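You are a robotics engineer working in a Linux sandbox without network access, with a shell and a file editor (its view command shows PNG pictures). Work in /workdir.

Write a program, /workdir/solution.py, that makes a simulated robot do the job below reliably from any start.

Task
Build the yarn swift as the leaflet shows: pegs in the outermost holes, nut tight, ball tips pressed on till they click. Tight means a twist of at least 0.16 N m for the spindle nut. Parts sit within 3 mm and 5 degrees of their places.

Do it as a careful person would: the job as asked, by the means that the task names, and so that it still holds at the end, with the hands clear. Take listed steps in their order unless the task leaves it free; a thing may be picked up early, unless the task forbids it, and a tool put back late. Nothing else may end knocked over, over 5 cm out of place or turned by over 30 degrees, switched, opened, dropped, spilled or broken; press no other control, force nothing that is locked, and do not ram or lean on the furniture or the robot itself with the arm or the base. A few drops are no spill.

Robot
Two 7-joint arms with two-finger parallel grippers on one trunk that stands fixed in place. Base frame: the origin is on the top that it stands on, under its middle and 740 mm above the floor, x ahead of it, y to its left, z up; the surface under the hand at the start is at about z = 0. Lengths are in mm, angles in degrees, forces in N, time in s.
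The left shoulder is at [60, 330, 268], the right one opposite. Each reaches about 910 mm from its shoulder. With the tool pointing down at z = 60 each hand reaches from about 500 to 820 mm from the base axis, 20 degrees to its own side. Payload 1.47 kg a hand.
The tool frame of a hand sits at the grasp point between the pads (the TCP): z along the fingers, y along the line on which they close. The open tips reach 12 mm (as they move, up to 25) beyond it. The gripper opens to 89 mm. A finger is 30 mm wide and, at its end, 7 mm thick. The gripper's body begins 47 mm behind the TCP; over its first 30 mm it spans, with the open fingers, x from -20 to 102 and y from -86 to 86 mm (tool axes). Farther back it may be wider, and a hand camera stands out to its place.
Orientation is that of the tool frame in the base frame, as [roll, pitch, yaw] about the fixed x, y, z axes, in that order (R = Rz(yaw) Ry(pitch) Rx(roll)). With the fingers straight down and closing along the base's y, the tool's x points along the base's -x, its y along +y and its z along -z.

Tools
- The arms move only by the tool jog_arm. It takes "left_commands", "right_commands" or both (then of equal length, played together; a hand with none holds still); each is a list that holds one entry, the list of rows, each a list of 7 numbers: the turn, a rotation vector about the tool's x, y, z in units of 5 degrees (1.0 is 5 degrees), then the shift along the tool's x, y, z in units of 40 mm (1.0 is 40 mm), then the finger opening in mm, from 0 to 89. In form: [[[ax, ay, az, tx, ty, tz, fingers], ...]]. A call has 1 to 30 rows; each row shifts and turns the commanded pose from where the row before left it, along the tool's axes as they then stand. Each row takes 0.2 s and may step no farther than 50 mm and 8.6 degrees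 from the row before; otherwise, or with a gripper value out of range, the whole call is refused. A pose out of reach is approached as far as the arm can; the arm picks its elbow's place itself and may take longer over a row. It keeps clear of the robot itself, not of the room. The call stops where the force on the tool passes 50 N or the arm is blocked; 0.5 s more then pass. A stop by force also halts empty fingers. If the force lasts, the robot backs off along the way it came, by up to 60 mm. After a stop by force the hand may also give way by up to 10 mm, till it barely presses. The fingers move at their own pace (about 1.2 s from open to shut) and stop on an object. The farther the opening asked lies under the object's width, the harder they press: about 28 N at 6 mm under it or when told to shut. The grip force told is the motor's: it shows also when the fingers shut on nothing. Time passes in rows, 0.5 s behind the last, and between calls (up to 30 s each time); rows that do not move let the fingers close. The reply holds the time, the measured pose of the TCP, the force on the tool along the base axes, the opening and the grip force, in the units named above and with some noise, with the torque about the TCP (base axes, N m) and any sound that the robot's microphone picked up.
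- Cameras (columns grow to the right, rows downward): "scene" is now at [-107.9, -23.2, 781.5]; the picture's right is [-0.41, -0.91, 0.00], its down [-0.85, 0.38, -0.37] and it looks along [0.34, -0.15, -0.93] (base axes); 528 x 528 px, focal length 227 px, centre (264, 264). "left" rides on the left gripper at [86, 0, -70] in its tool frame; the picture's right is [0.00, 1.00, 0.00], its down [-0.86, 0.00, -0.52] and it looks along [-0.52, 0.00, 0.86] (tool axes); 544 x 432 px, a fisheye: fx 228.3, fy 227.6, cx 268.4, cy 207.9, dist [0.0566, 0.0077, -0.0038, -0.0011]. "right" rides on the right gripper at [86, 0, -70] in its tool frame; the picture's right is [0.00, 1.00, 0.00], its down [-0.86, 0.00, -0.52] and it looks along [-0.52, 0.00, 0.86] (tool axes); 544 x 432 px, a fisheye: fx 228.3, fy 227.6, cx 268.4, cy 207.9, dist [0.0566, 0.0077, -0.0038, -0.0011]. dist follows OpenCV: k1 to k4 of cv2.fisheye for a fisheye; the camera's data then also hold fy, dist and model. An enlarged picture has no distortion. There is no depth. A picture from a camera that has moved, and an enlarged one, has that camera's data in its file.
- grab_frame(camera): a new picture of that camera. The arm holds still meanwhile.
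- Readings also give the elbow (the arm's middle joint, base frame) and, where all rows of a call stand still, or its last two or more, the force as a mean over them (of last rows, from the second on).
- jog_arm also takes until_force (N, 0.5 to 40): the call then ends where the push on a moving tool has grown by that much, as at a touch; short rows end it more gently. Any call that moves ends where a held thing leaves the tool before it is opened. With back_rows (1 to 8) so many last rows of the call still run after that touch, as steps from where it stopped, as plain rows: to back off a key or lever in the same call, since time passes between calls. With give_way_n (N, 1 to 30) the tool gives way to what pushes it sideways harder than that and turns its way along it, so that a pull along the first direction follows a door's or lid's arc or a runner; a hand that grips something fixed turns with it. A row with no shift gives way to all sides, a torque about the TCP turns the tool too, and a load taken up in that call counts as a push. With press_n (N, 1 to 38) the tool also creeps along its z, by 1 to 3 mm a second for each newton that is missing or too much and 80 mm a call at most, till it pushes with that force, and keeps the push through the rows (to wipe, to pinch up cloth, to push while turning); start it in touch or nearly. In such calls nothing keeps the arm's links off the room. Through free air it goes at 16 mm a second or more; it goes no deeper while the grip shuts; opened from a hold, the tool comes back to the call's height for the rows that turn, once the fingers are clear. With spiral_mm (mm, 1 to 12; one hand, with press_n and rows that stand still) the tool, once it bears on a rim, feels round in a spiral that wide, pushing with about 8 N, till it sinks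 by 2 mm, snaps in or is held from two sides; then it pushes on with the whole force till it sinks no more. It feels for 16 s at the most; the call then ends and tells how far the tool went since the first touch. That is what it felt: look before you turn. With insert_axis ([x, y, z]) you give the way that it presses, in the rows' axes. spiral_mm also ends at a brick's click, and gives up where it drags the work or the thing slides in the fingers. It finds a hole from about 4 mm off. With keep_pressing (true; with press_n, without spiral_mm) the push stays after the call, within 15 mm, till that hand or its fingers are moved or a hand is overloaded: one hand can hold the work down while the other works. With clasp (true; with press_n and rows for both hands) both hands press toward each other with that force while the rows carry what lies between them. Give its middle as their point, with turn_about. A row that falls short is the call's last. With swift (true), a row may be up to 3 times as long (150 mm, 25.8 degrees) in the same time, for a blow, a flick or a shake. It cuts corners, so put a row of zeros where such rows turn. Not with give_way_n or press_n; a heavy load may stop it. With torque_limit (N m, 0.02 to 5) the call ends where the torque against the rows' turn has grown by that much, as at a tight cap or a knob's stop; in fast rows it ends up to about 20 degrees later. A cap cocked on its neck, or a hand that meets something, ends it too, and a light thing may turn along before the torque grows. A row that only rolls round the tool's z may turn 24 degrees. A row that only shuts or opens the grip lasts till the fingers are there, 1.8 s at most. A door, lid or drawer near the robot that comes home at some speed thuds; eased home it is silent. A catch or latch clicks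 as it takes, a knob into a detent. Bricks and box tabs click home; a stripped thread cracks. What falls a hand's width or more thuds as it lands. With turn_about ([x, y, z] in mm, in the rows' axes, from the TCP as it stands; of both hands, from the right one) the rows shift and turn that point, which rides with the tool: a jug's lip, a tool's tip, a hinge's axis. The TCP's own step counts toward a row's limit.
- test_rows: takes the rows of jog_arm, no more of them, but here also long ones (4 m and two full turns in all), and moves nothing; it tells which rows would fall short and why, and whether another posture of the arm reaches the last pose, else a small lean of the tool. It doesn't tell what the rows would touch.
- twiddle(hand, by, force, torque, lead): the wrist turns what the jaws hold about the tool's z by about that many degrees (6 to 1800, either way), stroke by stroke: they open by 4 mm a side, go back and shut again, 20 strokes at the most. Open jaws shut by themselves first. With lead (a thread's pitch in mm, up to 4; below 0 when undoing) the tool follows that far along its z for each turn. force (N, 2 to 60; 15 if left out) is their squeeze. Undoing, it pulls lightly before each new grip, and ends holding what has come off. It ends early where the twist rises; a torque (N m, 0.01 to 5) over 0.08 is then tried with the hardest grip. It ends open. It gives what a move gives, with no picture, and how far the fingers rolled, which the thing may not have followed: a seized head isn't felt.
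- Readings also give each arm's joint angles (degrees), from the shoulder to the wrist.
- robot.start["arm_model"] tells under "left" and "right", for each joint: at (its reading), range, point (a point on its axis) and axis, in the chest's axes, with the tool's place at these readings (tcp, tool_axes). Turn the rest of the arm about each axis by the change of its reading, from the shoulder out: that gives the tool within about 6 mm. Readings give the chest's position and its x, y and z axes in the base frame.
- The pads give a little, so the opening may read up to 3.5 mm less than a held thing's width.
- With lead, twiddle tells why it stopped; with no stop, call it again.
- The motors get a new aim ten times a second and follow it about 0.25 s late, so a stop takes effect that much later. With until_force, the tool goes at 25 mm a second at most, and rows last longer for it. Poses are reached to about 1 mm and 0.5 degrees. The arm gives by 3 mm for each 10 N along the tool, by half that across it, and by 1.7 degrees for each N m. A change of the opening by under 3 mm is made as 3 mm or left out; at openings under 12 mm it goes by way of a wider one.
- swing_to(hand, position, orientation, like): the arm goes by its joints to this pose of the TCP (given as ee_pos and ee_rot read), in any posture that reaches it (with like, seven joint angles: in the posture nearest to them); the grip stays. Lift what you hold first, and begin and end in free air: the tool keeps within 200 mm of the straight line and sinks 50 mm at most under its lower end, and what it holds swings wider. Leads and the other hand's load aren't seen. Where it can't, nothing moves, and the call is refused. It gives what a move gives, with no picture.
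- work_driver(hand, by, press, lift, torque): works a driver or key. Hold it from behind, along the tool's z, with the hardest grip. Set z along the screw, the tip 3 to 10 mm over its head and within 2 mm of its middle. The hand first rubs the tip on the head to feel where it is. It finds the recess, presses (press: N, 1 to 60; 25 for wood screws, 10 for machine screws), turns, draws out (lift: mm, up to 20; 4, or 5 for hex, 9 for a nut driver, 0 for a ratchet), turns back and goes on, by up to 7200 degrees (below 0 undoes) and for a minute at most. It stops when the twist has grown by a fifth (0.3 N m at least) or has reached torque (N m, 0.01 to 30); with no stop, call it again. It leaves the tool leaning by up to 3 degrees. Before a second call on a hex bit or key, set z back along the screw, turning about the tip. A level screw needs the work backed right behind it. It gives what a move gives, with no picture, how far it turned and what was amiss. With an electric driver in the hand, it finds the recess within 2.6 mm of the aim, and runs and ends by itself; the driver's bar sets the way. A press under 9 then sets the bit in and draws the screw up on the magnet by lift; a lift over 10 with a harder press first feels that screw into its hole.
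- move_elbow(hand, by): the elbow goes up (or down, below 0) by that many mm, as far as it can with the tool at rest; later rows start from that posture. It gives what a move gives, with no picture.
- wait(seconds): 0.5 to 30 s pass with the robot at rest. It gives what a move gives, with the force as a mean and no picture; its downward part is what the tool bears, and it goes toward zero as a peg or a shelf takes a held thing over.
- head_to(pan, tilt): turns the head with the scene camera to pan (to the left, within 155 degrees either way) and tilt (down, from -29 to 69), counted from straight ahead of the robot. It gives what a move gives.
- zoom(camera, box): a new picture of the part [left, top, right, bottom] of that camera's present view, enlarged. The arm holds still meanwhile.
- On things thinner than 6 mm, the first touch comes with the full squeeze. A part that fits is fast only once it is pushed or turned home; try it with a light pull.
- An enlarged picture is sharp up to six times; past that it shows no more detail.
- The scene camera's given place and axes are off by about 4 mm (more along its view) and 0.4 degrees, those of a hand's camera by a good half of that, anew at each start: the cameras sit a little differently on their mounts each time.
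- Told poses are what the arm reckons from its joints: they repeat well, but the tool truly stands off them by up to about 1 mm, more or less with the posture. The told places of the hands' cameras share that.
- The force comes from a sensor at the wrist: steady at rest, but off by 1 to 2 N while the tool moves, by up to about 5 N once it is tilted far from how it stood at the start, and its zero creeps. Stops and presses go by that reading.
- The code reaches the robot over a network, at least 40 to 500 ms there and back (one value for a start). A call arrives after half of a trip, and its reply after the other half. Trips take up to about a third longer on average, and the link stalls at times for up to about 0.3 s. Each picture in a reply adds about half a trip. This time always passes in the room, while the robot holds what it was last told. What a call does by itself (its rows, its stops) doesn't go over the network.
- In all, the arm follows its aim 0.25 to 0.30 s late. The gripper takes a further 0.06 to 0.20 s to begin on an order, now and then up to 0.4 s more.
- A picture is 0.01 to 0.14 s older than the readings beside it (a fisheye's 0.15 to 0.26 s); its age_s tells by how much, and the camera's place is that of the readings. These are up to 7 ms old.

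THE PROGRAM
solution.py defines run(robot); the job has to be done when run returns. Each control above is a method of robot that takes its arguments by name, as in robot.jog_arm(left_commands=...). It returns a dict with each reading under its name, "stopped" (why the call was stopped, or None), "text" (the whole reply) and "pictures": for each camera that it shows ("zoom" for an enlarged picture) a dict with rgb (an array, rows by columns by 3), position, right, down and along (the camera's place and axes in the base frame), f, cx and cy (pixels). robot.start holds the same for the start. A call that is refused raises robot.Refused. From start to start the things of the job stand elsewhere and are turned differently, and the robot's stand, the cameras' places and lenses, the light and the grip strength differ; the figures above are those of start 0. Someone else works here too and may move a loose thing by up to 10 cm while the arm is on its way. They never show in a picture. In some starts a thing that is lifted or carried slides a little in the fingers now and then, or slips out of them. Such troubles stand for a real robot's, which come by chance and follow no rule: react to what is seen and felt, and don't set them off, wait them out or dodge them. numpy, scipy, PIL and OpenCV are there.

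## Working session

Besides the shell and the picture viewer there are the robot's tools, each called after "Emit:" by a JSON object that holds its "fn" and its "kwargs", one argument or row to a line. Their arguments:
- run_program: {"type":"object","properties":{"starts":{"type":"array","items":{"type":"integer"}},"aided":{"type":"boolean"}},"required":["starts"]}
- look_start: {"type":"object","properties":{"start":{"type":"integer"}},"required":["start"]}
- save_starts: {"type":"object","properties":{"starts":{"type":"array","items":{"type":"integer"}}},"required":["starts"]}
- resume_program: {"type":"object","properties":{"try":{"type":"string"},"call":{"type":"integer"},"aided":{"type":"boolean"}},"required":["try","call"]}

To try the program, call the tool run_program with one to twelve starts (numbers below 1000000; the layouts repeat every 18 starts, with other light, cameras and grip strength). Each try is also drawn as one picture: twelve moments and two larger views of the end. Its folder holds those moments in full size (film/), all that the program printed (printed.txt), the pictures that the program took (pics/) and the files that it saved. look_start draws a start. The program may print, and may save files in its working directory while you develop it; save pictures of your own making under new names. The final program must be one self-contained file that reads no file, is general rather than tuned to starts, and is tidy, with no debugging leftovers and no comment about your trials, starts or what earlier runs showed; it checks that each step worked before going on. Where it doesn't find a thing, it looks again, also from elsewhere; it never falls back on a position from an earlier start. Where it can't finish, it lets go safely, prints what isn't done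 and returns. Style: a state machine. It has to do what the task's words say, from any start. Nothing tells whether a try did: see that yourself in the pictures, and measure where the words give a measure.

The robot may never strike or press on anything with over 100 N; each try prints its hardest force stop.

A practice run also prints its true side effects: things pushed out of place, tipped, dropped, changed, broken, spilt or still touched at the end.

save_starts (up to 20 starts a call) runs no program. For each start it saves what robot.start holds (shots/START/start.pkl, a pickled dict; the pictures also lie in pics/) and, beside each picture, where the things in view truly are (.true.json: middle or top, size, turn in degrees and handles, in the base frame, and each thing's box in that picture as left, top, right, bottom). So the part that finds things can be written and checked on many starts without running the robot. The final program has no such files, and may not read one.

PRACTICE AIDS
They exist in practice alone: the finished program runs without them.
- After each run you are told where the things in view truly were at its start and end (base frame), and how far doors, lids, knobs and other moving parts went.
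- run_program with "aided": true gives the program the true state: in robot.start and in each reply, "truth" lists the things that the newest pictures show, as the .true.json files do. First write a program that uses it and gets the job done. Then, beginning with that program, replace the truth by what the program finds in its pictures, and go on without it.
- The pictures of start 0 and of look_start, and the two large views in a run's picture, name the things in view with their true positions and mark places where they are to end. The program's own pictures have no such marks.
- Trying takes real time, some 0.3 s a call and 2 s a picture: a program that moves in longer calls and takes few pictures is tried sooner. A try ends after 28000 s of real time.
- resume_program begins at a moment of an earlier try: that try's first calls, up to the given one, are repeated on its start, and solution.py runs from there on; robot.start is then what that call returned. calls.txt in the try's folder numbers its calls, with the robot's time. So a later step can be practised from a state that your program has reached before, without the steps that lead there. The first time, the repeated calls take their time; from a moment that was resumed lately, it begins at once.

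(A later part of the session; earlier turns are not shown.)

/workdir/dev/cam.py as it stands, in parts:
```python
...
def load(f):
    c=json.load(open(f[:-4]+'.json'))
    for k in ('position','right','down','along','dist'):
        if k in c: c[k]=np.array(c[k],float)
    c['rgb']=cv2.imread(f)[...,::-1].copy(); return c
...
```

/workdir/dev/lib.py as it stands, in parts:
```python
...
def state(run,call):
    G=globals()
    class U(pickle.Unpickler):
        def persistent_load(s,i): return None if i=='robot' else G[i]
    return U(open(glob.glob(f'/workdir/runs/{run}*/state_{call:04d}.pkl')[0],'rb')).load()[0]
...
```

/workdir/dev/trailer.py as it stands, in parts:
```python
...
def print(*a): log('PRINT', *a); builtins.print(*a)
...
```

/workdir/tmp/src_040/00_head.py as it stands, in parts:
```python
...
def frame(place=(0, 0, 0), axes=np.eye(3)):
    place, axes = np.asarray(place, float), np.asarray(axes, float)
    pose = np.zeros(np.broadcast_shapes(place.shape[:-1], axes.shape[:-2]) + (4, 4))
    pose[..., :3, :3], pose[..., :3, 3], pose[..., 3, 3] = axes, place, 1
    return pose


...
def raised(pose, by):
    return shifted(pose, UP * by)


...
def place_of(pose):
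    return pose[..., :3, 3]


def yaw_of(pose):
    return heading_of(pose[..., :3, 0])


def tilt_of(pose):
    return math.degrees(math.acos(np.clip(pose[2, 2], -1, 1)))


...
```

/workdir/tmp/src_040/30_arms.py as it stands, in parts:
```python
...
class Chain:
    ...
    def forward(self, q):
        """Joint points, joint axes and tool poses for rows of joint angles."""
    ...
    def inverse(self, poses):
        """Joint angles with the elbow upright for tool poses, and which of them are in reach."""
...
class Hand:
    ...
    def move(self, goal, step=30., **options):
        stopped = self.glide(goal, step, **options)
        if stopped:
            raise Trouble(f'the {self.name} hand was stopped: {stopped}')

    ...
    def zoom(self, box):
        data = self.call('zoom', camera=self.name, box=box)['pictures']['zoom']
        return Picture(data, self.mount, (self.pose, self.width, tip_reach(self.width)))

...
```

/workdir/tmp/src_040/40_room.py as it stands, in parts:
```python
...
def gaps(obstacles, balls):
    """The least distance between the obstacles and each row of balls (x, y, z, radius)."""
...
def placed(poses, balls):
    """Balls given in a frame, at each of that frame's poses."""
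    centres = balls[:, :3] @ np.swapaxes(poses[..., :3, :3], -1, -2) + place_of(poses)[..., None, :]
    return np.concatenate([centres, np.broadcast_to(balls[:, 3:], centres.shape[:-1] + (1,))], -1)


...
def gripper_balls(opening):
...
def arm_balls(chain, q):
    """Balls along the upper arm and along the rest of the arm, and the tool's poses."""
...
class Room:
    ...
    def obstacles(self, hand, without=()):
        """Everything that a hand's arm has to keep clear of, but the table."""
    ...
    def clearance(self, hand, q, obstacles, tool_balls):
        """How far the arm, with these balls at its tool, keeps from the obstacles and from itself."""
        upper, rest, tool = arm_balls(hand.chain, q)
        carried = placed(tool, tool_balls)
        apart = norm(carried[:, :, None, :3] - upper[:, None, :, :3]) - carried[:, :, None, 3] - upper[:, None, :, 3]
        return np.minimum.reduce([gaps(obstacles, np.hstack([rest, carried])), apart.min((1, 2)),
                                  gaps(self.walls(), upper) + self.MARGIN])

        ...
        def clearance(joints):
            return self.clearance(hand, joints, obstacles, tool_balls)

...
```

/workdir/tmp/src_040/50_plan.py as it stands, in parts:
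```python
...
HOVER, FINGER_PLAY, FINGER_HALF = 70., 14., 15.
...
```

```bash
cd /workdir && sed -n 330,640p src/60_job.py
```

```text
        hand.set_fingers(self.move.width + FINGER_PLAY)
        name, before = part.name, part.pose
        self.measure(part)
        turned = abs(tilt_of(part.pose) - tilt_of(before)) > 1 or norm(turn_between(before, part.pose)) > 8
        if turned or part.name != name:
            return self.next_plan
        self.move = self.move._replace(pick=part.pose @ inv(before) @ self.move.pick)
        return self.drag if self.move.drags else self.pick

    def drag(self):
        """Slides a part into the open, with the shut fingertips on its top."""
        hand, move = self.hand, self.move
        hand.set_fingers(0)
        hand.move(raised(move.pick, 45))
        if self.touch_down(raised(move.pick, 12), 5, 6) or not self.touch_down(raised(move.pick, -3)):
            raise Trouble(f'the fingertips did not meet the {self.part.name}')
        hand.move(raised(hand.aim, -2), 1)
        hand.move(shifted(hand.aim, place_of(move.put - move.pick)), 4, until_force=15)
        self.rise()
        hand.set_fingers(move.width + FINGER_PLAY)
        self.part.pose = self.target
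        return self.next_plan

    def pick(self):
        hand, part, pick = self.hand, self.part, self.move.pick
        hand.move(raised(pick, 45))
        hand.move(raised(pick, 10), 6, until_force=8)
        hand.home_in(raised(pick, 4), .6)
        hand.move(raised(hand.aim, pick[2, 3] - hand.pose[2, 3]), 2)
        self.close_on_part()
        miss = place_of(inv(hand.pose) @ pick) * [1, 0, 1]
        hand.take(part, frame(miss) @ inv(self.move.hold))
        if not (self.aside or part.fallen or part.name == 'base'):
            self.measure_load(carried=False)
        hand.move(raised(hand.aim, 24), 4)
        hand.move(raised(hand.aim, HOVER - 24), 12)
        return self.bring

    def bring(self):
        part = self.part
        if not self.aside:
            self.aim_at(self.place)
        self.send(self.hand, raised(self.move.put, rise_over(part.name, self.target)))
        self.feel_load()
        if self.aside or part.name == 'base':
            return self.set_down
        self.measure_load(carried=True)
        if not part.kind.length:
            self.measure_seat()
        return self.push_in if part.name in PUSH_FITS else self.thread_on

    def set_down(self):
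        seat = self.seat_pose()
        self.hand.move(raised(seat, 24))
        self.touch_down(raised(seat, 10), 4, 5)
        self.touch_down(seat)
        self.let_go()
        return self.next_plan if self.aside else self.calibrate

    def thread_on(self):
        notch = self.part.kind.top / 2 if self.part.name in ('foot', 'upper arm') else 0
        self.enter(SPINDLE_TOP - notch - self.target[2, 3])
        return self.start_nut if self.part.name == 'nut' else self.slide_home

    def slide_home(self):
        self.home = self.slide_down(self.seat_pose(), 2.5 if self.part.kind.length else 5, WRIGGLES)
        if not self.home:
            raise Trouble(f'the {self.part.name} did not go down to its place')
        return self.check

    def start_nut(self):
        self.touch_down(raised(self.hand.aim, -6), .6, 3)
        self.hand.load, self.part.pose = None, self.target
        return self.screw_down

    def screw_down(self):
        hand = self.hand
        for _ in range(6):
            stopped = hand.call('twiddle', hand=hand.name, by=1800, force=15, torque=.07, lead=NUT_PITCH)['stopped']
            hand.aim, hand.opening = hand.pose, hand.width
            if stopped and hand.pose[2, 3] < self.move.put[2, 3] + 3:
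                return self.tighten
        raise Trouble('the nut does not run down')

    def tighten(self):
        """Turns the nut by small steps till the wrist feels the twist. Bearing down keeps the base from turning."""
        hand = self.hand
        hand.move(downward(place_of(self.move.put), yaw_of(hand.pose)), 2)
        self.close_on_part()
        hand.move(raised(hand.aim, -2.7), 1)
        rest = hand.reading('ft_torque')[2]
        for _ in range(20):
            hand.jog([hand.aim @ upright((0, 0, 0), turn) for turn in (1.5, 3)])
            if hand.reading('ft_torque')[2] - rest > NUT_TWIST:
                hand.move(raised(hand.aim, 2.7), 1.5)
                self.home = True
                return self.check
        raise Trouble('the nut does not get tight')

    def push_in(self):
        """Pushes a peg into its hole or a ball onto its stud, till it stays there without the fingers."""
        hand, seat = self.hand, self.seat_pose()
        meets, tight, stays, enough, forces, firm = PUSH_FITS[self.part.name]
        self.offered, hand.clicked = True, False
        push = self.start_push(sidestep(seat, self.catches), meets, tight)
        for force in forces:
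            push.press(force, enough)
            if push.height > stays:
                push.rock(1.2)
        push.press(forces[-1] if push.height > stays else firm, enough)
        push.ease_off()
        self.home = hand.clicked
        if self.home:
            return self.check
        with suppress(Trouble):
            self.measure_load(carried=True)
        if hand.pose[2, 3] - self.seat_pose()[2, 3] > stays:
            self.catches += 1
            raise Trouble(f'the {self.part.name} has caught on an edge')
        return self.press_home

    def press_home(self):
        """Presses a peg or a ball the rest of its way with the shut fingertips."""
        hand, part = self.hand, self.part
        self.let_go()
        hand.set_fingers(0)
        turns, leans = lattice((0, 30, -30), (6, 0, -6)).T
        tips = downward(place_of(part.pose) + UP * part.kind.top, yaw_of(hand.pose) + turns, leans)
        seats = tips @ frame(-UP * SHUT_TIP)
        stops = stops_for(self.room, part.name, seats, part.pose)
        scores = ease(self.room, hand, stops, self.room.obstacles(hand, without=self.built + [part]), 0)[0]
        push = self.start_push(seats[np.argmax(scores - abs(turns) / 9 - abs(leans))], 10, 6)
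        for force in (18, 26, 34):
            push.press(force, -6)
            seated = part.name == 'peg' and push.force >= force and push.height < 2.5
            if hand.clicked or seated or push.force < force:
                break
            push.rock(1.5)
        push.ease_off()
        hand.move(raised(hand.aim, 30), 10)
        self.home = hand.clicked or seated
        if not self.home:
            raise Trouble(f'the {part.name} does not go home')
        return self.check

    def calibrate(self):
        """Measures the base from several sides, which also corrects the place of the hand's camera."""
        hand, base = self.hand, self.part
        hand.set_fingers(70)
        azimuth = heading_of(place_of(base.pose) - hand.chain.shoulder)
        tip, pictures = place_of(base.pose) + UP * SPINDLE_TOP, []
        for turn, back, height in ((-110, 0, 55), (0, 0, 55), (110, 0, 55), (70, 70, 45)):
            self.send(hand, downward(tip + UP * height - flat(azimuth + turn) * back, azimuth + turn))
            pictures.append(hand.look(tip - UP * 50, 50))
        hand.mount, pose = fit_mount(pictures, base.kind.solids, base.pose)
        base.pose = upright(place_of(pose) * [1, 1, 0], yaw_of(pose))
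        return self.tick_off

    def check(self):
        """Looks whether the part sits in its place, if need be from a second side."""
        hand, part = self.hand, self.part
        kind, loose = part.kind, not self.home
        self.let_go()
        if len(self.built) < NUT:
            with suppress(Trouble):
                self.measure_seat()
            part.pose = frame(place_of(self.target), part.pose[:3, :3])
        solids, height = (PEG_END, PEG_TOP - 5) if part.name == 'peg' else (kind.solids, kind.top)
        for turn in (0, -math.copysign(35, hand.joints[6])):
            if turn:
                hand.move(hand.aim @ upright((0, 0, 0), turn))
            picture = hand.look(place_of(part.pose) + UP * height, 60 if kind.length else 40)
            found = fit([picture], solids, raised(part.pose, 5 * loose),
                        (3, 3, 5 * loose, 0, 0, 3 * bool(kind.length)), (10, 10, 0))
            if found.support > (SEEN if part.name in PUSH_FITS else FAINT):
                break
        else:
            self.offered = False
            raise Trouble(f'the {part.name} is not in its place')
        if loose:
            return self.press_home if part.name in PUSH_FITS else self.retake
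        if part.name == 'nut':
            self.shift_swift(place_of(found.pose - part.pose))
        part.pose = found.pose if part.name in ('peg', 'nut') else frame(place_of(part.pose), found.pose[:3, :3])
        return self.tick_off

    def retake(self):
        """Measures how high a part sits that is loose on the spindle, and takes it again unless it is home."""
        hand, part, kind = self.hand, self.part, self.part.kind
        found = fit([hand.look(place_of(part.pose) + UP * (kind.top + 8), 50)], kind.solids, raised(part.pose, 10),
                    (.5, .5, 8, 0, 0, 3 * bool(kind.length)), (1, 1, 16))
        if found.support < FAINT:
            raise Trouble(f'the {part.name} is not seen on the spindle')
        over = max(found.pose[2, 3] - part.pose[2, 3], 0)
        self.home = over < 4 and part.name != 'nut'
        if self.home:
            return self.check
        self.send(hand, raised(self.move.put, rise_over(part.name, self.target)))
        hand.move(raised(self.move.put, over), 4, until_force=8)
        if part.name == 'nut':
            return self.screw_down
        self.close_on_part()
        hand.take(part, inv(self.move.hold))
        return self.slide_home

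    def tick_off(self):
        self.part.fitted, self.offered = True, False
        self.troubles = self.choices = self.catches = 0
        self.built.append(self.part)
        return self.measure_swift if self.part.name == 'nut' else self.choose

    def measure_swift(self):
        """Measures where the swift stands and how its uppermost bar is turned."""
        hand, bar_ = self.worker, [part for part in self.built if part.kind.length][-1]
        if not hand.load:
            hand.set_fingers(70)
        hub = place_of(bar_.pose)
        azimuth = heading_of(hub - hand.chain.shoulder)
        heading = azimuth + wrap(yaw_of(bar_.pose) - azimuth, 180)
        self.send(hand, downward((*hub[:2], 240 if hand.load else 200), heading))
        if len(self.built) <= NUT:
            self.measure_spindle()
        picture, solids = hand.look(hub + flat(heading) * 70, 200), bar_.kind.solids[:-1]
        found = fit([picture], solids, best_turn(picture, solids, bar_.pose, 44), (1, 1, 0, 0, 0, 2), (0, 0, 0))
        self.turn_cross(wrap(yaw_of(found.pose) - yaw_of(bar_.pose)))
        return self.bring if hand.load else self.square_cross if len(self.built) > NUT else self.choose

    def square_cross(self):
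        """If the cross has turned away from the plan, leads it back with the fingers astride one of its arms."""
        hand, upper = self.worker, self.built[UPPER_ARM]
        hub, turn = place_of(upper.pose), wrap(yaw_of(self.site) - yaw_of(upper.pose), 90)
        if abs(turn) < 3:
            return self.choose
        opening = upper.kind.width + FINGER_PLAY
        starts = upright(hub, yaw_of(upper.pose) + np.array(QUARTERS)) @ downward((100, 0, 4 + tip_reach(opening)), 180)
        ends = upright(hub, turn) @ frame(-hub) @ starts
        obstacles = self.room.obstacles(hand, without=self.built[:NUT])
        best = ease(self.room, hand, [starts, ends, raised(starts, HOVER)], obstacles, opening)[0].argmax()
        self.send(hand, raised(starts[best], HOVER))
        hand.set_fingers(opening)
        hand.move(starts[best], 6, until_force=5)
        hand.set_fingers(upper.kind.width + 2)
        hand.move(ends[best], 2)
        hand.set_fingers(opening)
        self.rise()
        self.turn_cross(turn)
        return self.choose

    def recover(self):
        """Gets the hand into free air. It tries again with what it still holds, or looks for the part."""
        hand, part = self.hand, self.part
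        if not hand.holding and hand.opening < 20:
            hand.load = None
            hand.set_fingers(max(hand.width, self.move.width) + FINGER_PLAY if part else 60)
        self.rise()
        if hand.holding:
            self.offered = False
            if self.troubles % (6 if part.name == 'peg' else 2) == 0:
                self.move, self.aside = self.move._replace(put=self.move.pick), True
                self.target = self.move.put @ inv(self.move.hold)
            return self.measure_swift if part.name in PUSH_FITS and not self.aside else self.bring
        hand.load = None
        if self.offered:
            part.pose = self.move.put @ inv(self.move.hold)
            return self.check
        self.part = None
        if part and not part.fitted:
            if part in self.room.racked():
                self.room.named('rack')[0].lose()
            part.lose()
        if self.worker and self.room.missing():
            return self.search
        return self.measure_swift if self.built else self.survey

    def give_up(self):
        """Sets down what the hand holds, and tells what is left."""
        hand = self.hand
        print('Not done:', ', '.join(step.name for step in STEPS[len(self.built):]) or 'clearing the hands')
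        with suppress(Trouble):
            self.rise()
            if hand.holding:
                self.send(hand, raised(self.move.pick, HOVER))
                self.touch_down(self.move.pick, 3, 5)
        with suppress(Trouble):
            hand.load = None
            hand.set_fingers(hand.width + FINGER_PLAY)
            self.rise()
            self.park(hand)

    def finish(self):
        for hand in self.hands:
            self.park(hand)
        print('The yarn swift is built.')

    def run(self, state):
        while state:
            try:
                state = state()
            except Trouble as trouble:
                print(trouble)
                self.troubles += 1
                state = self.recover if self.troubles < TROUBLES else self.give_up


def run(robot):
    job = Job(robot)
    job.run(job.survey)
```

```bash
cd /workdir && cat dev/lib.py dev/lg.sh; cat tmp/near.py; ls runs | tail -15; df -h . | tail -1
```

```text
import glob, json, sys, time, pickle, os
for _f in sorted(glob.glob('/workdir/src/*.py')): exec(compile(open(_f).read(), _f, 'exec'))
np.set_printoptions(precision=2, suppress=True, linewidth=160)
def load(f):
    c=json.load(open(f[:-4]+'.json'))
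    for k in ('position','right','down','along','dist'):
        if k in c: c[k]=np.array(c[k],float)
    c['rgb']=cv2.imread(f)[...,::-1].copy(); return c
def pic(run,i,mount=np.eye(4)): return Picture(load(glob.glob(f'/workdir/runs/{run}*/pics/{i:03d}_*.png')[0]),mount)
def draw(p,solids,pose,text=''):
    im=p.rgb.astype(np.uint8)[...,::-1].copy(); t=Trace(p,solids,pose)
    for u in t.pixels: cv2.circle(im,tuple(int(v*16) for v in u),22,(0,255,0),-1,cv2.LINE_AA,4)
    cv2.putText(im,text,(4,22),0,.7,(0,255,255),2); return im
def sheet(ims,cols,size,out='/workdir/tmp/a.png'):
    ims=[cv2.resize(i,(size,size*i.shape[0]//i.shape[1]),interpolation=cv2.INTER_AREA) for i in ims]
    ims+=[0*ims[0]]*(-len(ims)%cols)
    cv2.imwrite(out,np.vstack([np.hstack(ims[i:i+cols]) for i in range(0,len(ims),cols)]))
class FakeRobot:
    class Refused(Exception): pass
    def __init__(s,st): s.start=pickle.load(open(f'/workdir/shots/{st}/start.pkl','rb'))
def fake_room(st):
    r=FakeRobot(st); rd={k:v for k,v in r.start.items() if k!='pictures'}
    hands=[Hand(r,n,rd) for n in('left','right')]; room=Room(hands,pickle.load(open('/workdir/tmp/sides.pkl','rb'))[st]); room.parts=[]
    L=pickle.load(open('/workdir/tmp/layouts.pkl','rb'))[st]
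    for k,v in L.items():
        v=sorted(v,key=lambda p:p[1,3]); names={'foot':['base','foot'],'arm':['lower arm','upper arm']}.get(k,[k]*4)
        room.parts+=[Part(n,p) for n,p in zip(names,v)]
    room.parts+=[Part('peg',L['rack'][0]@frame((x,0,22))) for x in RACK_PLACES]
    return room
def topview(room,extra=(),text=''):
    im=np.full((300,620,3),255,np.uint8); y0=room.table_sides[1]+60
    def px(p): return (int((y0-p[1])*.4),int((650-p[0])*.4))
    def box(o,c):
        h=np.array(o.half,float)
        if h[0]==0 and abs(o.pose[2,2])<.5: cv2.line(im,px(carry(o.pose,-h)),px(carry(o.pose,h)),(0,160,0),5)
        elif h[0]==0: cv2.circle(im,px(place_of(o.pose)),int(o.radius*.4),c,1)
        else: cv2.polylines(im,[cv2.convexHull(np.array([px(carry(o.pose,h*[a,b,d])) for a in(-1,1) for b in(-1,1) for d in(-1,1)]))],True,c,1)
    for o in room.walls()+MAST+room.columns(): box(o,(0,0,0))
    for p in room.parts:
        for o in obstacles_of(p.name,p.pose): box(o,(0,0,200) if p.name=='ball' else (150,80,0))
    for n,p in extra:
        for o in obstacles_of(n,p): box(o,(0,160,0))
    cv2.putText(im,text,(4,18),0,.55,(0,0,0),1); return im
def state(run,call):
    G=globals()
    class U(pickle.Unpickler):
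        def persistent_load(s,i): return None if i=='robot' else G[i]
    return U(open(glob.glob(f'/workdir/runs/{run}*/state_{call:04d}.pkl')[0],'rb')).load()[0]
def logged(run,n):
    """picture, solids, guess, result of a logged fit"""
    d=glob.glob(f'/workdir/runs/{run}*')[0]
    rec=[r for r in pickle.load(open(d+'/fits.pkl','rb')) if r[0]==n][0]; told,pose,gr=rec[2][0]
    best=None
    for f in glob.glob(d+'/pics/*zoom.json'):
        c=json.load(open(f)); e=norm(np.array(c['position'])-place_of(told))+norm(np.array(c['along'])-told[:3,2])*50
        if e<.5:
            P=Picture(load(f[:-5]+'.png'),inv(told)@pose,gr); k=(abs(P.project(carry(rec[4],[0,0,np.mean([s[1][0] if s[0]=='Drum' else 10 for s in rec[7]])]))-272).max())
            if best is None or k<best[0]: best=(k,P)
    return best[1],[globals()[a](*b) for a,b in rec[7]],rec[3],rec[4]
from scipy.spatial import cKDTree
def dims(factory,views,free=None):
    """views: (picture, pose, free axes 'xyz')"""
    d=np.array(factory.__defaults__,float); d0=d.copy(); poses=[v[1] for v in views]
    for it in range(7):
        T=[]
        for k,(P,_,ax) in enumerate(views):
            r=fit([P],factory(*d),poses[k],[5*('x' in ax),5*('y' in ax),5*('z' in ax),0,0,0],(3*('x' in ax),3*('y' in ax),0) if it==0 else (0,0,0)); poses[k]=r.pose
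            t=Trace(P,factory(*d),r.pose); t.snap(P.slopes(1.3),1.4 if it<3 else .6); T.append(t)
        def res(v):
            out=[]
            for k,(P,_,ax) in enumerate(views):
                t=T[k]; X=poses[k]@frame(v[len(d)+3*k:][:3]*[a in ax for a in 'xyz']); eye=carry(inv(X),place_of(P.pose))
                pts,tg=(np.vstack(a) for a in zip(*(e for s in factory(*v[:len(d)]) for e in s.edges(eye))))
                _,j=cKDTree(pts).query(t.points); pts,tg=pts[j],tg[j]
                u=P.project(carry(X,pts)); n=unit((P.project(carry(X,pts+.1*tg))-u)[:,::-1]*[1,-1]); n*=np.sign(np.sum(n*t.normals,1))[:,None]
                out.append(t.weights*np.sum((u-t.edges)*n,1)/t.scale)
            return np.concatenate(out)
        v=np.r_[d,np.zeros(3*len(views))]; r=res(v); J=np.clip(np.stack([(res(v+1e-3*e)-r)/1e-3 for e in np.eye(len(v))],1),-4,4); w=1/(1+(r/.3)**2)
        v=v-np.linalg.solve(J.T@(w[:,None]*J)+.3*np.eye(len(v)),J.T@(w*r)); d=v[:len(d)]
        poses=[X@frame(v[len(d)+3*k:][:3]) for k,X in enumerate(poses)]
    print(factory.__name__,dict(zip(factory.__code__.co_varnames,d.round(2).tolist())))
    ims=[]
    for (P,G,ax),X in zip(views,poses):
        r=fit([P],factory(*d),X,[5,5,5,0,0,0],(0,0,0)); print('  ',place_of(X),place_of(inv(G)@X),'free',place_of(inv(X)@r.pose),'%.2f'%r.support); ims.append(draw(P,factory(*d),X))
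    return ims
def gather(runs,want):
    """(run, fit number, who, picture, solids, result) of logged fits for which want(who, solids, rec) holds"""
    out=[]
    for d in runs:
        recs=pickle.load(open(d+'/fits.pkl','rb')); pics=[(f,json.load(open(f))) for f in sorted(glob.glob(d+'/pics/*zoom.json'))]
        who={int(l.split()[1]):l.split()[2] for l in open(d+'/log.txt') if l.startswith('  fit ')}
        for r in recs:
            S=[globals()[a](*b) for a,b in r[7]]
            if not want(who[r[0]],S,r): continue
            told,pose,gr=r[2][0]; best=None
            for f,c in pics:
                if norm(np.array(c['position'])-place_of(told))+norm(np.array(c['along'])-told[:3,2])*50<.05:
                    P=Picture(load(f[:-5]+'.png'),inv(told)@pose,gr); best=P
            if best: out.append((d[-2:],r[0],who[r[0]],best,S,r[4]))
    return out
#!/bin/bash
# lg.sh run [from-pattern]
sed 's/  */ /g; s/\[ /[/g; s/ \]/]/g; s/until_force/uf/; s/jog_a/j/' /workdir/runs/$1/log.txt | grep -v "^ File\|^ ~\|^ state\|^ try\|^ else\|^ raise\|^Traceback\|^ while" | cut -c1-${2:-220}
# a small part lies close by another thing: can it be planned?
exec(open('dev/lib.py').read())
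import re
rng=np.random.default_rng(1)
keep=[]
for b in map(int,sys.argv[1:]):
  ok=n=0
  for d in sorted(glob.glob('runs/036_*')):
    m=re.search(rf'STATE choose call (\d+) built {b} ',open(d+'/log.txt').read())
    if not m: continue
    fn=f'{d}/state_{int(m.group(1)):04d}.pkl'
    for k in range(3):
        job=state(d[5:],int(m.group(1))); room=job.room; job.send=lambda *a:None
        for h in job.hands:
            h.load=None
            if h.name not in job.parked:
                def swing(s,goal,joints):
                    s.readings[s.name+'_joint angles']=joints; s.readings[s.name+'_ee_pos']=place_of(goal); s.readings[s.name+'_ee_rot']=Rot.from_matrix(goal[:3,:3]).as_euler('xyz',degrees=True); s.aim=goal
                Hand.swing=swing
        name=STEPS[b].name; spare=[p for p in room.named(name) if not p.fitted]; p=spare[0]
        room.parts=[q for q in room.parts if q not in spare[1:]]
        others=room.shapes(q for q in room.parts if q is not p and q.name!='leaflet')
        for t in range(5000):
            c=(place_of(p.pose)+(place_of(job.site)-place_of(p.pose))*rng.uniform(0,1))*[1,1,0]+flat(rng.uniform(0,360))*rng.uniform(0,80)
            B=np.array([[*c[:2],3,p.kind.width/2]])
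            if 0<gaps(others,B)<6 and gaps(MAST+room.columns()+room.shapes(room.named('leaflet')),B)>20: break
        else: continue
        p.lose(); p.pose=upright(c); job.choices=0; n+=1
        try: job.choose(); ok+=1
        except Trouble as e: keep.append(topview(room,text=f'{d[-2:]} {name} {c[:2].round()}'))
  print(b,name,ok,'of',n,flush=True)
if keep: sheet(keep[:15],3,620)
039_start73
039_start74
039_start75
040_start76
040_start77
040_start78
040_start79
040_start80
040_start81
040_start82
040_start83
040_start84
040_start85
040_start86
040_start87
/dev/vda        252G  3.6G   78G   5% /
```

```bash
cd /workdir && ls runs/040_start86 | head -20; ls runs/040_start86/film; dev/lg.sh 040_start86 260 | grep -v "fit_rest\|^PRINT" | awk '/^46[0-9] /{f=1} f{print} /^49[0-9] /{exit}'
```

```text
calls.txt
film
film.png
fit_001.jpg
fit_002.jpg
fit_003.jpg
fit_004.jpg
fit_005.jpg
fit_006.jpg
fit_007.jpg
fit_008.jpg
fit_009.jpg
fit_010.jpg
fit_011.jpg
fit_012.jpg
fit_013.jpg
fit_014.jpg
fit_015.jpg
fit_016.jpg
fit_017.jpg
00_0s.png
01_64s.png
02_103s.png
03_169s.png
04_272s.png
05_425s.png
06_687s.png
07_943s.png
08_1161s.png
09_1436s.png
10_1680s.png
11_2023s.png
```

```bash
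cd /workdir && cat dev/trailer.py; cat tmp/e.py
```

```text
# ======== development wrapper
import builtins, pickle, io, base64, zlib, time, traceback, os
np.set_printoptions(precision=1, suppress=True, linewidth=200)
_log = open('log.txt', 'w')
def log(*a): builtins.print(*a, file=_log, flush=True)
def print(*a): log('PRINT', *a); builtins.print(*a)
_G = globals(); _N = {'calls': 0, 'fits': 0, 'sheet': []}
class _Proxy:
    def __init__(s, r): s._r = r; s.start = r.start; s.Refused = r.Refused
    def __getattr__(s, name):
        def f(**k):
            _N['calls'] += 1
            h = k.get('hand') or k.get('camera') or ('left' if 'left_commands' in k else 'right')
            try: o = getattr(s._r, name)(**k)
            except s.Refused as e: log(' ', _N['calls'], name, 'REFUSED', e); raise
            if name in ('zoom', 'grab_frame'): return o
            ex = {a: b for a, b in k.items() if 'commands' not in a and a not in ('hand', 'position', 'orientation', 'like')}
            g = lambda w: np.array(o[h + '_' + w])
            txt = [l for l in o['text'].split('\n') if l.strip() and not l.startswith(('left_', 'right_', 'chest', 'head pan', 'time_s', 'right joints', 'left joints'))]
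            log(' ', _N['calls'], '%.0fs' % o['time_s'], name[:5], h[0], len(k[h + '_commands'][0]) if name == 'jog_arm' else '', ex or '', g('ee_pos'), g('ee_rot'), 'F', g('contact_force'), 'T', (g('ft_torque') * 100).round().astype(int), 'w', g('width'), g('finger_force'), *[t[:22] if 'changed by as much' in t else t for t in txt])
            return o
        return f
class _P(pickle.Pickler):
    def persistent_id(s, o):
        if isinstance(o, _Proxy): return 'robot'
        if isinstance(o, type) and _G.get(o.__name__) is o: return o.__name__
class _U(pickle.Unpickler):
    def persistent_load(s, i): return s.robot if i == 'robot' else _G[i]
def _draw(p, solids, pose, text):
    im = p.rgb.astype(np.uint8)[..., ::-1].copy()
    for u in Trace(p, solids, pose).pixels: cv2.circle(im, tuple(int(v * 16) for v in u), 24, (0, 255, 0), -1, cv2.LINE_AA, 4)
    cv2.putText(im, text, (4, 28), 0, .9, (0, 255, 255), 2); return im
_fit = fit
def fit(pictures, solids, guess, spread, search, *k):
    r = _fit(pictures, solids, guess, spread, search, *k); _N['fits'] += 1
    who = traceback.extract_stack()[-2].name
    if who.startswith('<'): who = traceback.extract_stack()[-3].name
    log('  fit', _N['fits'], who, 'sup %.2f' % r.support, 'n', len(r.traces[0].points), 'at', place_of(r.pose), 'd', place_of(inv(guess) @ r.pose), turn_between(guess, r.pose))
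    cv2.imwrite('fit_%03d.jpg' % _N['fits'], _draw(pictures[0], solids, r.pose, '%d %s %.2f' % (_N['fits'], who, r.support)))
    _FITS.append((_N['fits'], _N['calls'], [(p.told, p.pose, p.gripper) for p in pictures], guess, r.pose, spread, search, [(type(x).__name__, tuple(x)) for x in solids])); pickle.dump(_FITS, open('fits.pkl', 'wb'))
    return r
_FITS = []
_shows = shows
def shows(*a):
    r = _shows(*a); log('  shows %.2f' % r); return r
_fit_mount = fit_mount
def fit_mount(*a):
    m, p = _fit_mount(*a); log('  mount', place_of(m), (turn_between(np.eye(4), m) * 10), 'body', place_of(p), yaw_of(p)); return m, p
_follow = Push.follow
def _f(s, poses):
    _follow(s, poses); log('     push F %.1f h %.1f' % (s.force, s.height), np.array(s.drift), 'rock' if traceback.extract_stack()[-2].name == 'rock' else '')
Push.follow = _f
def _wrap(name):
    f = getattr(Job, name)
    def g(self):
        if not _N.get('depth'):
            b = io.BytesIO(); _P(b).dump((self, name)); open('state_%04d.pkl' % _N['calls'], 'wb').write(b.getvalue())
        log('STATE', name, 'call', _N['calls'], 'built', len(self.built), self.part.name if self.part else '')
        try: return f(self)
        except Trouble as t: log('TROUBLE', t); raise
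    g.__name__ = name; setattr(Job, name, g)
import inspect, re
for _n in _STATES: _wrap(_n)
_run = run
def run(robot):
    r = _Proxy(robot)
    try:
        if _RESUME:
            u = _U(io.BytesIO(zlib.decompress(base64.b64decode(_RESUME[1])))); u.robot = r; job, name = u.load(); _N['calls'] = _RESUME[0]
            if 'experiment' in _G: return experiment(job, name)
            if hasattr(job, 'run'): return job.run(getattr(job, name))
            state = getattr(job, name)
            while state: state = state()
        else: _run(r)
    except Exception:
        log(traceback.format_exc()); builtins.print(traceback.format_exc()[-400:])


def _run(robot):
    import random
    random.seed(int(robot.start['pictures']['scene']['rgb'].sum()))
    job = Job(robot); done = set()
    def once(tag, p):
        key = (tag, len(job.built))
        if key in done: return False
        done.add(key); return random.random() < p
    _bring = Job.bring; which = random.choice([8, 9, 10, 11])
    def bring(s):
        n = len(s.built)
        if n == which and once('peg', .9) or n == 0 and once('base', .5):
            h = s.hand; way = (place_of(s.move.put) - place_of(s.move.pick)) * [1, 1, 0]
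            at = place_of(s.move.pick) + way * random.uniform(0, .4)
            try: s.send(h, frame((*at[:2], 190), h.aim[:3, :3]))
            except Trouble: pass
            log('EXP let go'); h.opening = 40.; h.jog([shifted(h.aim, unit(way + [1, 0, 0]) * 20 * k) for k in range(1, 6)]); raise Trouble('released')
        return _bring(s)
    Job.bring = bring
    job.run(job.survey)
```

```bash
cd /workdir && dev/lg.sh 040_start86 300 | grep -v "fit_rest\|^PRINT" | grep -n "" | sed -n '/: 46[89] /,/: 49[0-9] /p' | cut -d: -f2- | head -50; sed -n 474,484p runs/040_start86/calls.txt | cut -c1-400
```

```text
 468 1019s j l 2 [454. 142.7 187.3] [177.1 4.9 -75.5] F [-0.6 -0.4 13.6] T [-4 3 0] w 0.0 21.2
 push F 13.4 h -2.0 [0.4 -0.3] 
 469 1020s j l 2 [454.3 142.2 186.1] [177.1 4.8 -75.5] F [-1.3 -1. 16.6] T [-1 -2 -1] w 0.0 22.5
 push F 16.4 h -2.1 [0.2 -0.4] 
 470 1022s j l 2 [454.6 141.7 185.1] [177.2 5.3 -75.6] F [-1.7 -0.7 18.5] T [0 4 -1] w 0.0 22.5
 push F 18.3 h -2.3 [0.3 -0.6] 
 471 1025s j l 12 [442.5 153. 209.8] [179.8 0. -75.5] F [-0.3 -0.1 -0.4] T [3 -5 -1] w 0.0 22.8
 472 1027s j l 3 [442.8 152.7 239.9] [179.9 -0.1 -75.6] F [-0.2 0. 0.] T [2 -3 -1] w 0.0 22.6
STATE check call 472 built 10 peg
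 473 1029s j l 2 [442.8 152.7 239.6] [179.9 0. -75.6] F [-0.4 0.1 0.] T [0 -7 -1] w 25.8 0.1
 474 1030s j l 1 [442.7 152.4 237.1] [179.8 0. -75.6] F [-0.4 0. 0.4] T [2 -6 -1] w 25.8 0.1
 fit 94 check sup 0.82 n 69 at [441.3 153.3 88.] d [-0.5 -2. 0.] [0. 0. 0.]
STATE tick_off call 475 built 10 peg
STATE choose call 475 built 11 peg
 476 1034s swing l [422.4 443.1 412.7] [179.8 0. -7.9] F [-0.3 -0.1 -0.1] T [3 -4 0] w 25.8 0.1
 477 1036s swing l [184.5 545.8 560.2] [179.7 -0.4 60.3] F [-0.4 0.1 0.1] T [2 -5 -1] w 25.8 0.1
STATE approach call 477 built 11 peg
 478 1040s swing l [394.6 389.8 290.6] [-173.4 9.7 -14.5] F [-0.5 0. 0.1] T [1 -7 -3] w 25.8 0.0
 479 1042s swing l [320. 143.5 122.4] [-178.2 20.1 -90.9] F [-0.4 0.1 0.] T [-2 -4 -5] w 25.8 0.2 stops so far: 1, the hardest at 219 N stopped (left hand): the force on the tool passed its limit at 219 N (the readings are from after the stop); the commanded pose is now the measured one
TROUBLE the left arm was stopped: stopped (left hand): the force on the tool passed its limit at 219 N (the readings are from after the stop); the commanded pose is now the measured one
STATE recover call 479 built 11 peg
 480 1043s j l 1 [320.5 143.9 122.8] [-178.1 19.9 -90.7] F [-0.1 0.1 0.] T [-2 -1 -4] w 25.8 0.0 stops so far: 1, the hardest at 219 N
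STATE search call 480 built 11 
 481 1047s swing l [309.9 143.8 429.5] [180. 0.1 -0.2] F [-0.4 0.2 0.1] T [-1 -7 -1] w 25.8 0.1 stops so far: 1, the hardest at 219 N
STATE measure_swift call 482 built 11 
 483 1050s j l 2 [309.9 143.8 429.5] [179.9 0. -0.2] F [0. 0.5 0.1] T [-6 -1 0] w 69.9 0.0 stops so far: 1, the hardest at 219 N
 484 1053s swing l [301.8 295.3 199.7] [179.9 0.1 -45.3] F [0.1 -0.4 0.2] T [7 1 -1] w 69.9 0.0 stops so far: 1, the hardest at 219 N
 fit 95 measure_swift sup 0.50 n 304 at [300.8 296.9 70.] d [-1.5 0.4 0.] [0. 0. -0.2]
STATE square_cross call 485 built 11 
STATE choose call 485 built 11 
 486 1057s swing l [184.8 546.1 560.5] [180. 0. 60.1] F [-0.3 -0.2 0.1] T [5 -5 -1] w 69.9 0.0 stops so far: 1, the hardest at 219 N
STATE approach call 486 built 11 peg
 487 1072s swing l [384.6 350.9 343.2] [179.4 15.1 6.7] F [-0.4 -0.1 0.] T [2 -6 0] w 69.9 0.0 stops so far: 1, the hardest at 219 N
 488 1076s swing l [208.8 139. 120.8] [-179.9 29.9 -44.7] F [-0.3 0.3 -0.4] T [-2 -1 -2] w 69.9 0.1 stops so far: 1, the hardest at 219 N
 489 1078s j l 2 [208.8 139. 120.8] [-179.9 29.9 -44.7] F [-0.6 0.1 -0.2] T [0 -5 -4] w 28.1 0.0 stops so far: 1, the hardest at 219 N
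STATE measure_swift call 490 built 11 peg
 491 1081s j l 2 [208.8 139. 120.7] [-179.9 29.9 -44.7] F [-0.3 0.3 -0.3] T [-3 0 -1] w 69.5 0.1 stops so far: 1, the hardest at 219 N
474 1030.2 s jog_arm
475 1030.7 s zoom
476 1033.9 s swing_to
477 1036.0 s swing_to
478 1039.8 s swing_to
479 1042.1 s swing_to
480 1043.4 s jog_arm
481 1046.9 s swing_to
482 1047.4 s zoom
483 1050.2 s jog_arm
484 1052.9 s swing_to
```

```bash
cd /workdir && cat > tmp/x.py <<'E'
exec(open('dev/lib.py').read())
job=state('040_start86',477); room=job.room; h=job.move.hand
for p in room.parts: print(p.name,p.fitted,None if p.pose is None else place_of(p.pose), None if p.pose is None else (round(yaw_of(p.pose)),round(tilt_of(p.pose))))
def P(p,r): return frame(p,Rot.from_euler('xyz',r,degrees=True).as_matrix())
a=h.chain.inverse(P([394.6,389.8,290.6],[-173.4,9.7,-14.5]))[0][0]
g=raised(job.move.pick,HOVER); b=h.chain.inverse(g)[0][0]
print(a,b,place_of(g))
line=np.linspace(a,b,21)
T=h.chain.forward(line)[2]
obs=room.obstacles(h)
for q,t in zip(line,T):
    upper,rest,tool=arm_balls(h.chain,q[None]); c=placed(tool,gripper_balls(25.8))
    print(q.round(),place_of(t).round(), room.clearance(h,q[None],obs,gripper_balls(25.8)).round(), gaps(obs,c).round(), gaps(obs,rest).round())
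job2=state('040_start86',479); print(job2.hands[0].joints)
E
python3 tmp/x.py; grep -n "" runs/040_start86/printed.txt | tail -20; ls runs/040_start86/pics | grep -n "" | sed -n '/4[78][0-9]_/p' | head
```

```text
upper arm True [301.58 295.56  70.  ] (-45, 0)
lower arm True [301.58 295.56  70.  ] (45, 0)
foot True [301.58 295.56   0.  ] (-45, 0)
base True [301.58 295.56   0.  ] (-135, 0)
leaflet False [445.97 161.38   0.  ] (-89, 0)
rack False [226.44  56.23   0.  ] (5, 0)
spacer True [301.58 295.56  22.  ] (-45, 0)
nut True [301.58 295.56  98.  ] (-135, 0)
washer True [301.58 295.56  88.  ] (45, 0)
washer True [301.58 295.56  62.  ] (30, 0)
ball False [310.62 -22.59   0.  ] (0, 0)
ball False [256.09 -29.93   0.  ] (0, 0)
ball False [ 157.5  -124.77    0.  ] (0, 0)
ball False [ 81.88 -59.46   0.  ] (0, 0)
peg True [441.28 153.28  88.  ] (-75, 0)
peg True [160.83 154.52  88.  ] (-16, 0)
peg False [280.8   79.81  14.23] (-102, 94)
peg True [442.59 436.11  88.  ] (45, 0)
[ -3.72 -21.39   0.   127.08  -9.39  81.58 -16.81] [ 51.69  -8.4   -0.   148.46 -18.76  54.57 -37.19] [289.41 121.09 100.12]
[ -4. -21.   0. 127.  -9.  82. -17.] [395. 390. 291.] [88.] [88.] [174.]
[ -1. -21.   0. 128. -10.  80. -18.] [398. 375. 281.] [83.] [83.] [175.]
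[  2. -20.   0. 129. -10.  79. -19.] [401. 360. 271.] [83.] [83.] [175.]
[  5. -19.   0. 130. -11.  78. -20.] [403. 345. 261.] [88.] [88.] [176.]
[  7. -19.   0. 131. -11.  76. -21.] [403. 329. 251.] [95.] [95.] [174.]
[ 10. -18.   0. 132. -12.  75. -22.] [403. 314. 241.] [94.] [94.] [169.]
[ 13. -17.   0. 133. -12.  73. -23.] [402. 298. 231.] [94.] [94.] [166.]
[ 16. -17.   0. 135. -13.  72. -24.] [400. 283. 221.] [78.] [78.] [156.]
[ 18. -16.   0. 136. -13.  71. -25.] [396. 268. 212.] [58.] [58.] [140.]
[ 21. -16.   0. 137. -14.  69. -26.] [392. 253. 202.] [42.] [42.] [126.]
[ 24. -15.   0. 138. -14.  68. -27.] [387. 238. 192.] [30.] [30.] [114.]
[ 27. -14.   0. 139. -15.  67. -28.] [381. 223. 183.] [25.] [25.] [104.]
[ 30. -14.   0. 140. -15.  65. -29.] [374. 210. 173.] [32.] [32.] [96.]
[ 32. -13.   0. 141. -15.  64. -30.] [366. 196. 164.] [35.] [35.] [91.]
[ 35. -12.   0. 142. -16.  63. -31.] [357. 183. 154.] [28.] [28.] [89.]
[ 38. -12.   0. 143. -16.  61. -32.] [348. 171. 145.] [29.] [29.] [91.]
[ 41. -11.   0. 144. -17.  60. -33.] [337. 159. 136.] [38.] [38.] [96.]
[ 43. -10.   0. 145. -17.  59. -34.] [326. 149. 127.] [47.] [47.] [103.]
[ 46. -10.   0. 146. -18.  57. -35.] [314. 139. 118.] [58.] [58.] [114.]
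[ 49.  -9.   0. 147. -18.  56. -36.] [302. 129. 109.] [64.] [64.] [115.]
[ 52.  -8.  -0. 148. -19.  55. -37.] [289. 121. 100.] [56.] [56.] [104.]
[ 44.2  -9.7   1.1 145.5 -18.   58.5 -34.6]
1:released
2:released
3:the left arm was stopped: stopped (left hand): the force on the tool passed its limit at 219 N (the readings are from after the stop); the commanded pose is now the measured one
4:the left hand was stopped: stopped in row 10 (left hand): the force on the tool changed by as much as was asked; the commanded pose now lies on the row's line, as far along as the tool got
5:the left hand was stopped: stopped in row 5 (left hand): the force on the tool changed by as much as was asked; the commanded pose now lies on the row's line, as far along as the tool got
6:the left hand was stopped: stopped in row 5 (left hand): the force on the tool changed by as much as was asked; the commanded pose now lies on the row's line, as far along as the tool got
7:the left hand was stopped: stopped in row 9 (left hand): the force on the tool changed by as much as was asked; the commanded pose now lies on the row's line, as far along as the tool got
8:the left hand was stopped: stopped in row 3 (left hand): the force on the tool changed by as much as was asked; the commanded pose now lies on the row's line, as far along as the tool got
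9:the peg has caught on an edge
10:the peg has caught on an edge
11:The yarn swift is built.
167:473_zoom.json
168:473_zoom.png
169:480_zoom.json
170:480_zoom.png
171:484_zoom.json
172:484_zoom.png
173:485_zoom.json
174:485_zoom.png
```

```bash
cd /workdir && python3 - <<'E'
import cv2,numpy as np
d='runs/040_start86/'
ims=[cv2.imread(d+f) for f in ('film/07_943s.png','film/08_1161s.png','pics/480_zoom.png','pics/473_zoom.png')]
ims=[cv2.resize(i,(640,520)) for i in ims]
cv2.imwrite('tmp/a.png',np.vstack([np.hstack(ims[:2]),np.hstack(ims[2:])]))
E
```

```text
(no output)
```

View /workdir/tmp/a.png

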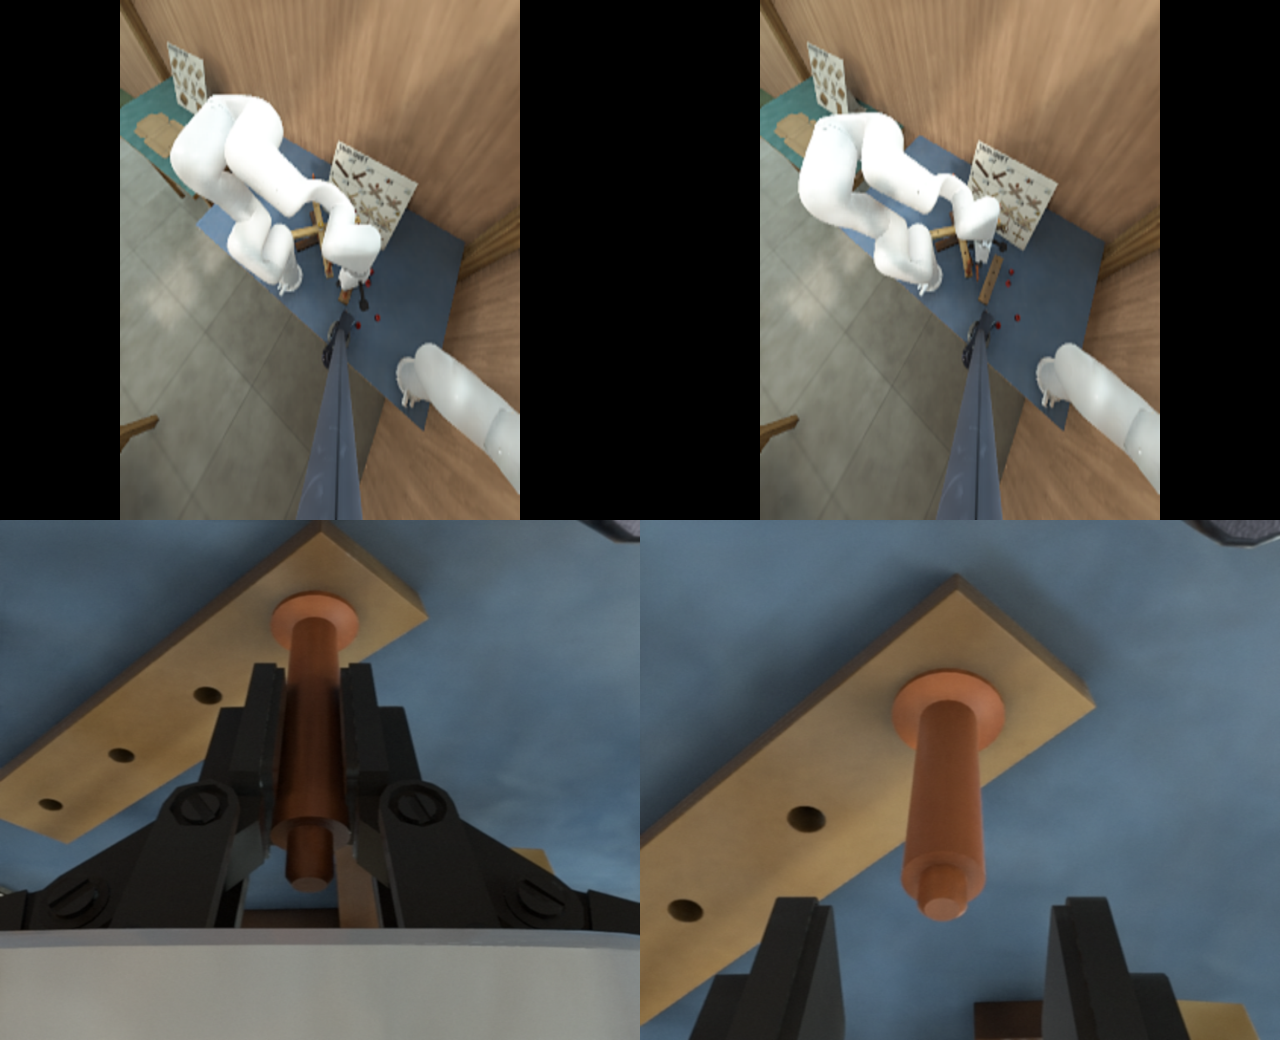

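```bash
cd /workdir && python3 - <<'E'
import cv2,numpy as np,glob,json
d='runs/040_start86/'
fs=[]
for f in sorted(glob.glob(d+'pics/*zoom.json')):
    c=json.load(open(f))
    if c['position'][2]>480: print(f,np.round(c['position'])); fs.append(f)
ims=[cv2.imread(f[:-5]+'.png') for f in fs[4:8]]
ims=[cv2.resize(i,(640,560)) for i in ims]
cv2.imwrite('tmp/a.png',np.vstack([np.hstack(ims[:2]),np.hstack(ims[2:])]))
E
```

```text
runs/040_start86/pics/004_zoom.json [ 396. -158.  500.]
runs/040_start86/pics/005_zoom.json [ 396. -158.  500.]
runs/040_start86/pics/009_zoom.json [395. 290. 499.]
runs/040_start86/pics/010_zoom.json [395. 290. 499.]
runs/040_start86/pics/013_zoom.json [396. 740. 500.]
runs/040_start86/pics/014_zoom.json [396. 740. 500.]
runs/040_start86/pics/035_zoom.json [396. 263. 500.]
runs/040_start86/pics/327_zoom.json [395. 226. 500.]
runs/040_start86/pics/331_zoom.json [ 336. -219.  500.]
runs/040_start86/pics/335_zoom.json [335. 110. 499.]
runs/040_start86/pics/338_zoom.json [335. 450. 500.]
runs/040_start86/pics/341_zoom.json [336. 780. 500.]
runs/040_start86/pics/534_zoom.json [396. 144. 499.]
runs/040_start86/pics/561_zoom.json [396. 148. 500.]
runs/040_start86/pics/582_zoom.json [396. 157. 499.]
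runs/040_start86/pics/603_zoom.json [396. 158. 500.]
runs/040_start86/pics/630_zoom.json [396. 146. 500.]
runs/040_start86/pics/652_zoom.json [396. 145. 499.]
```

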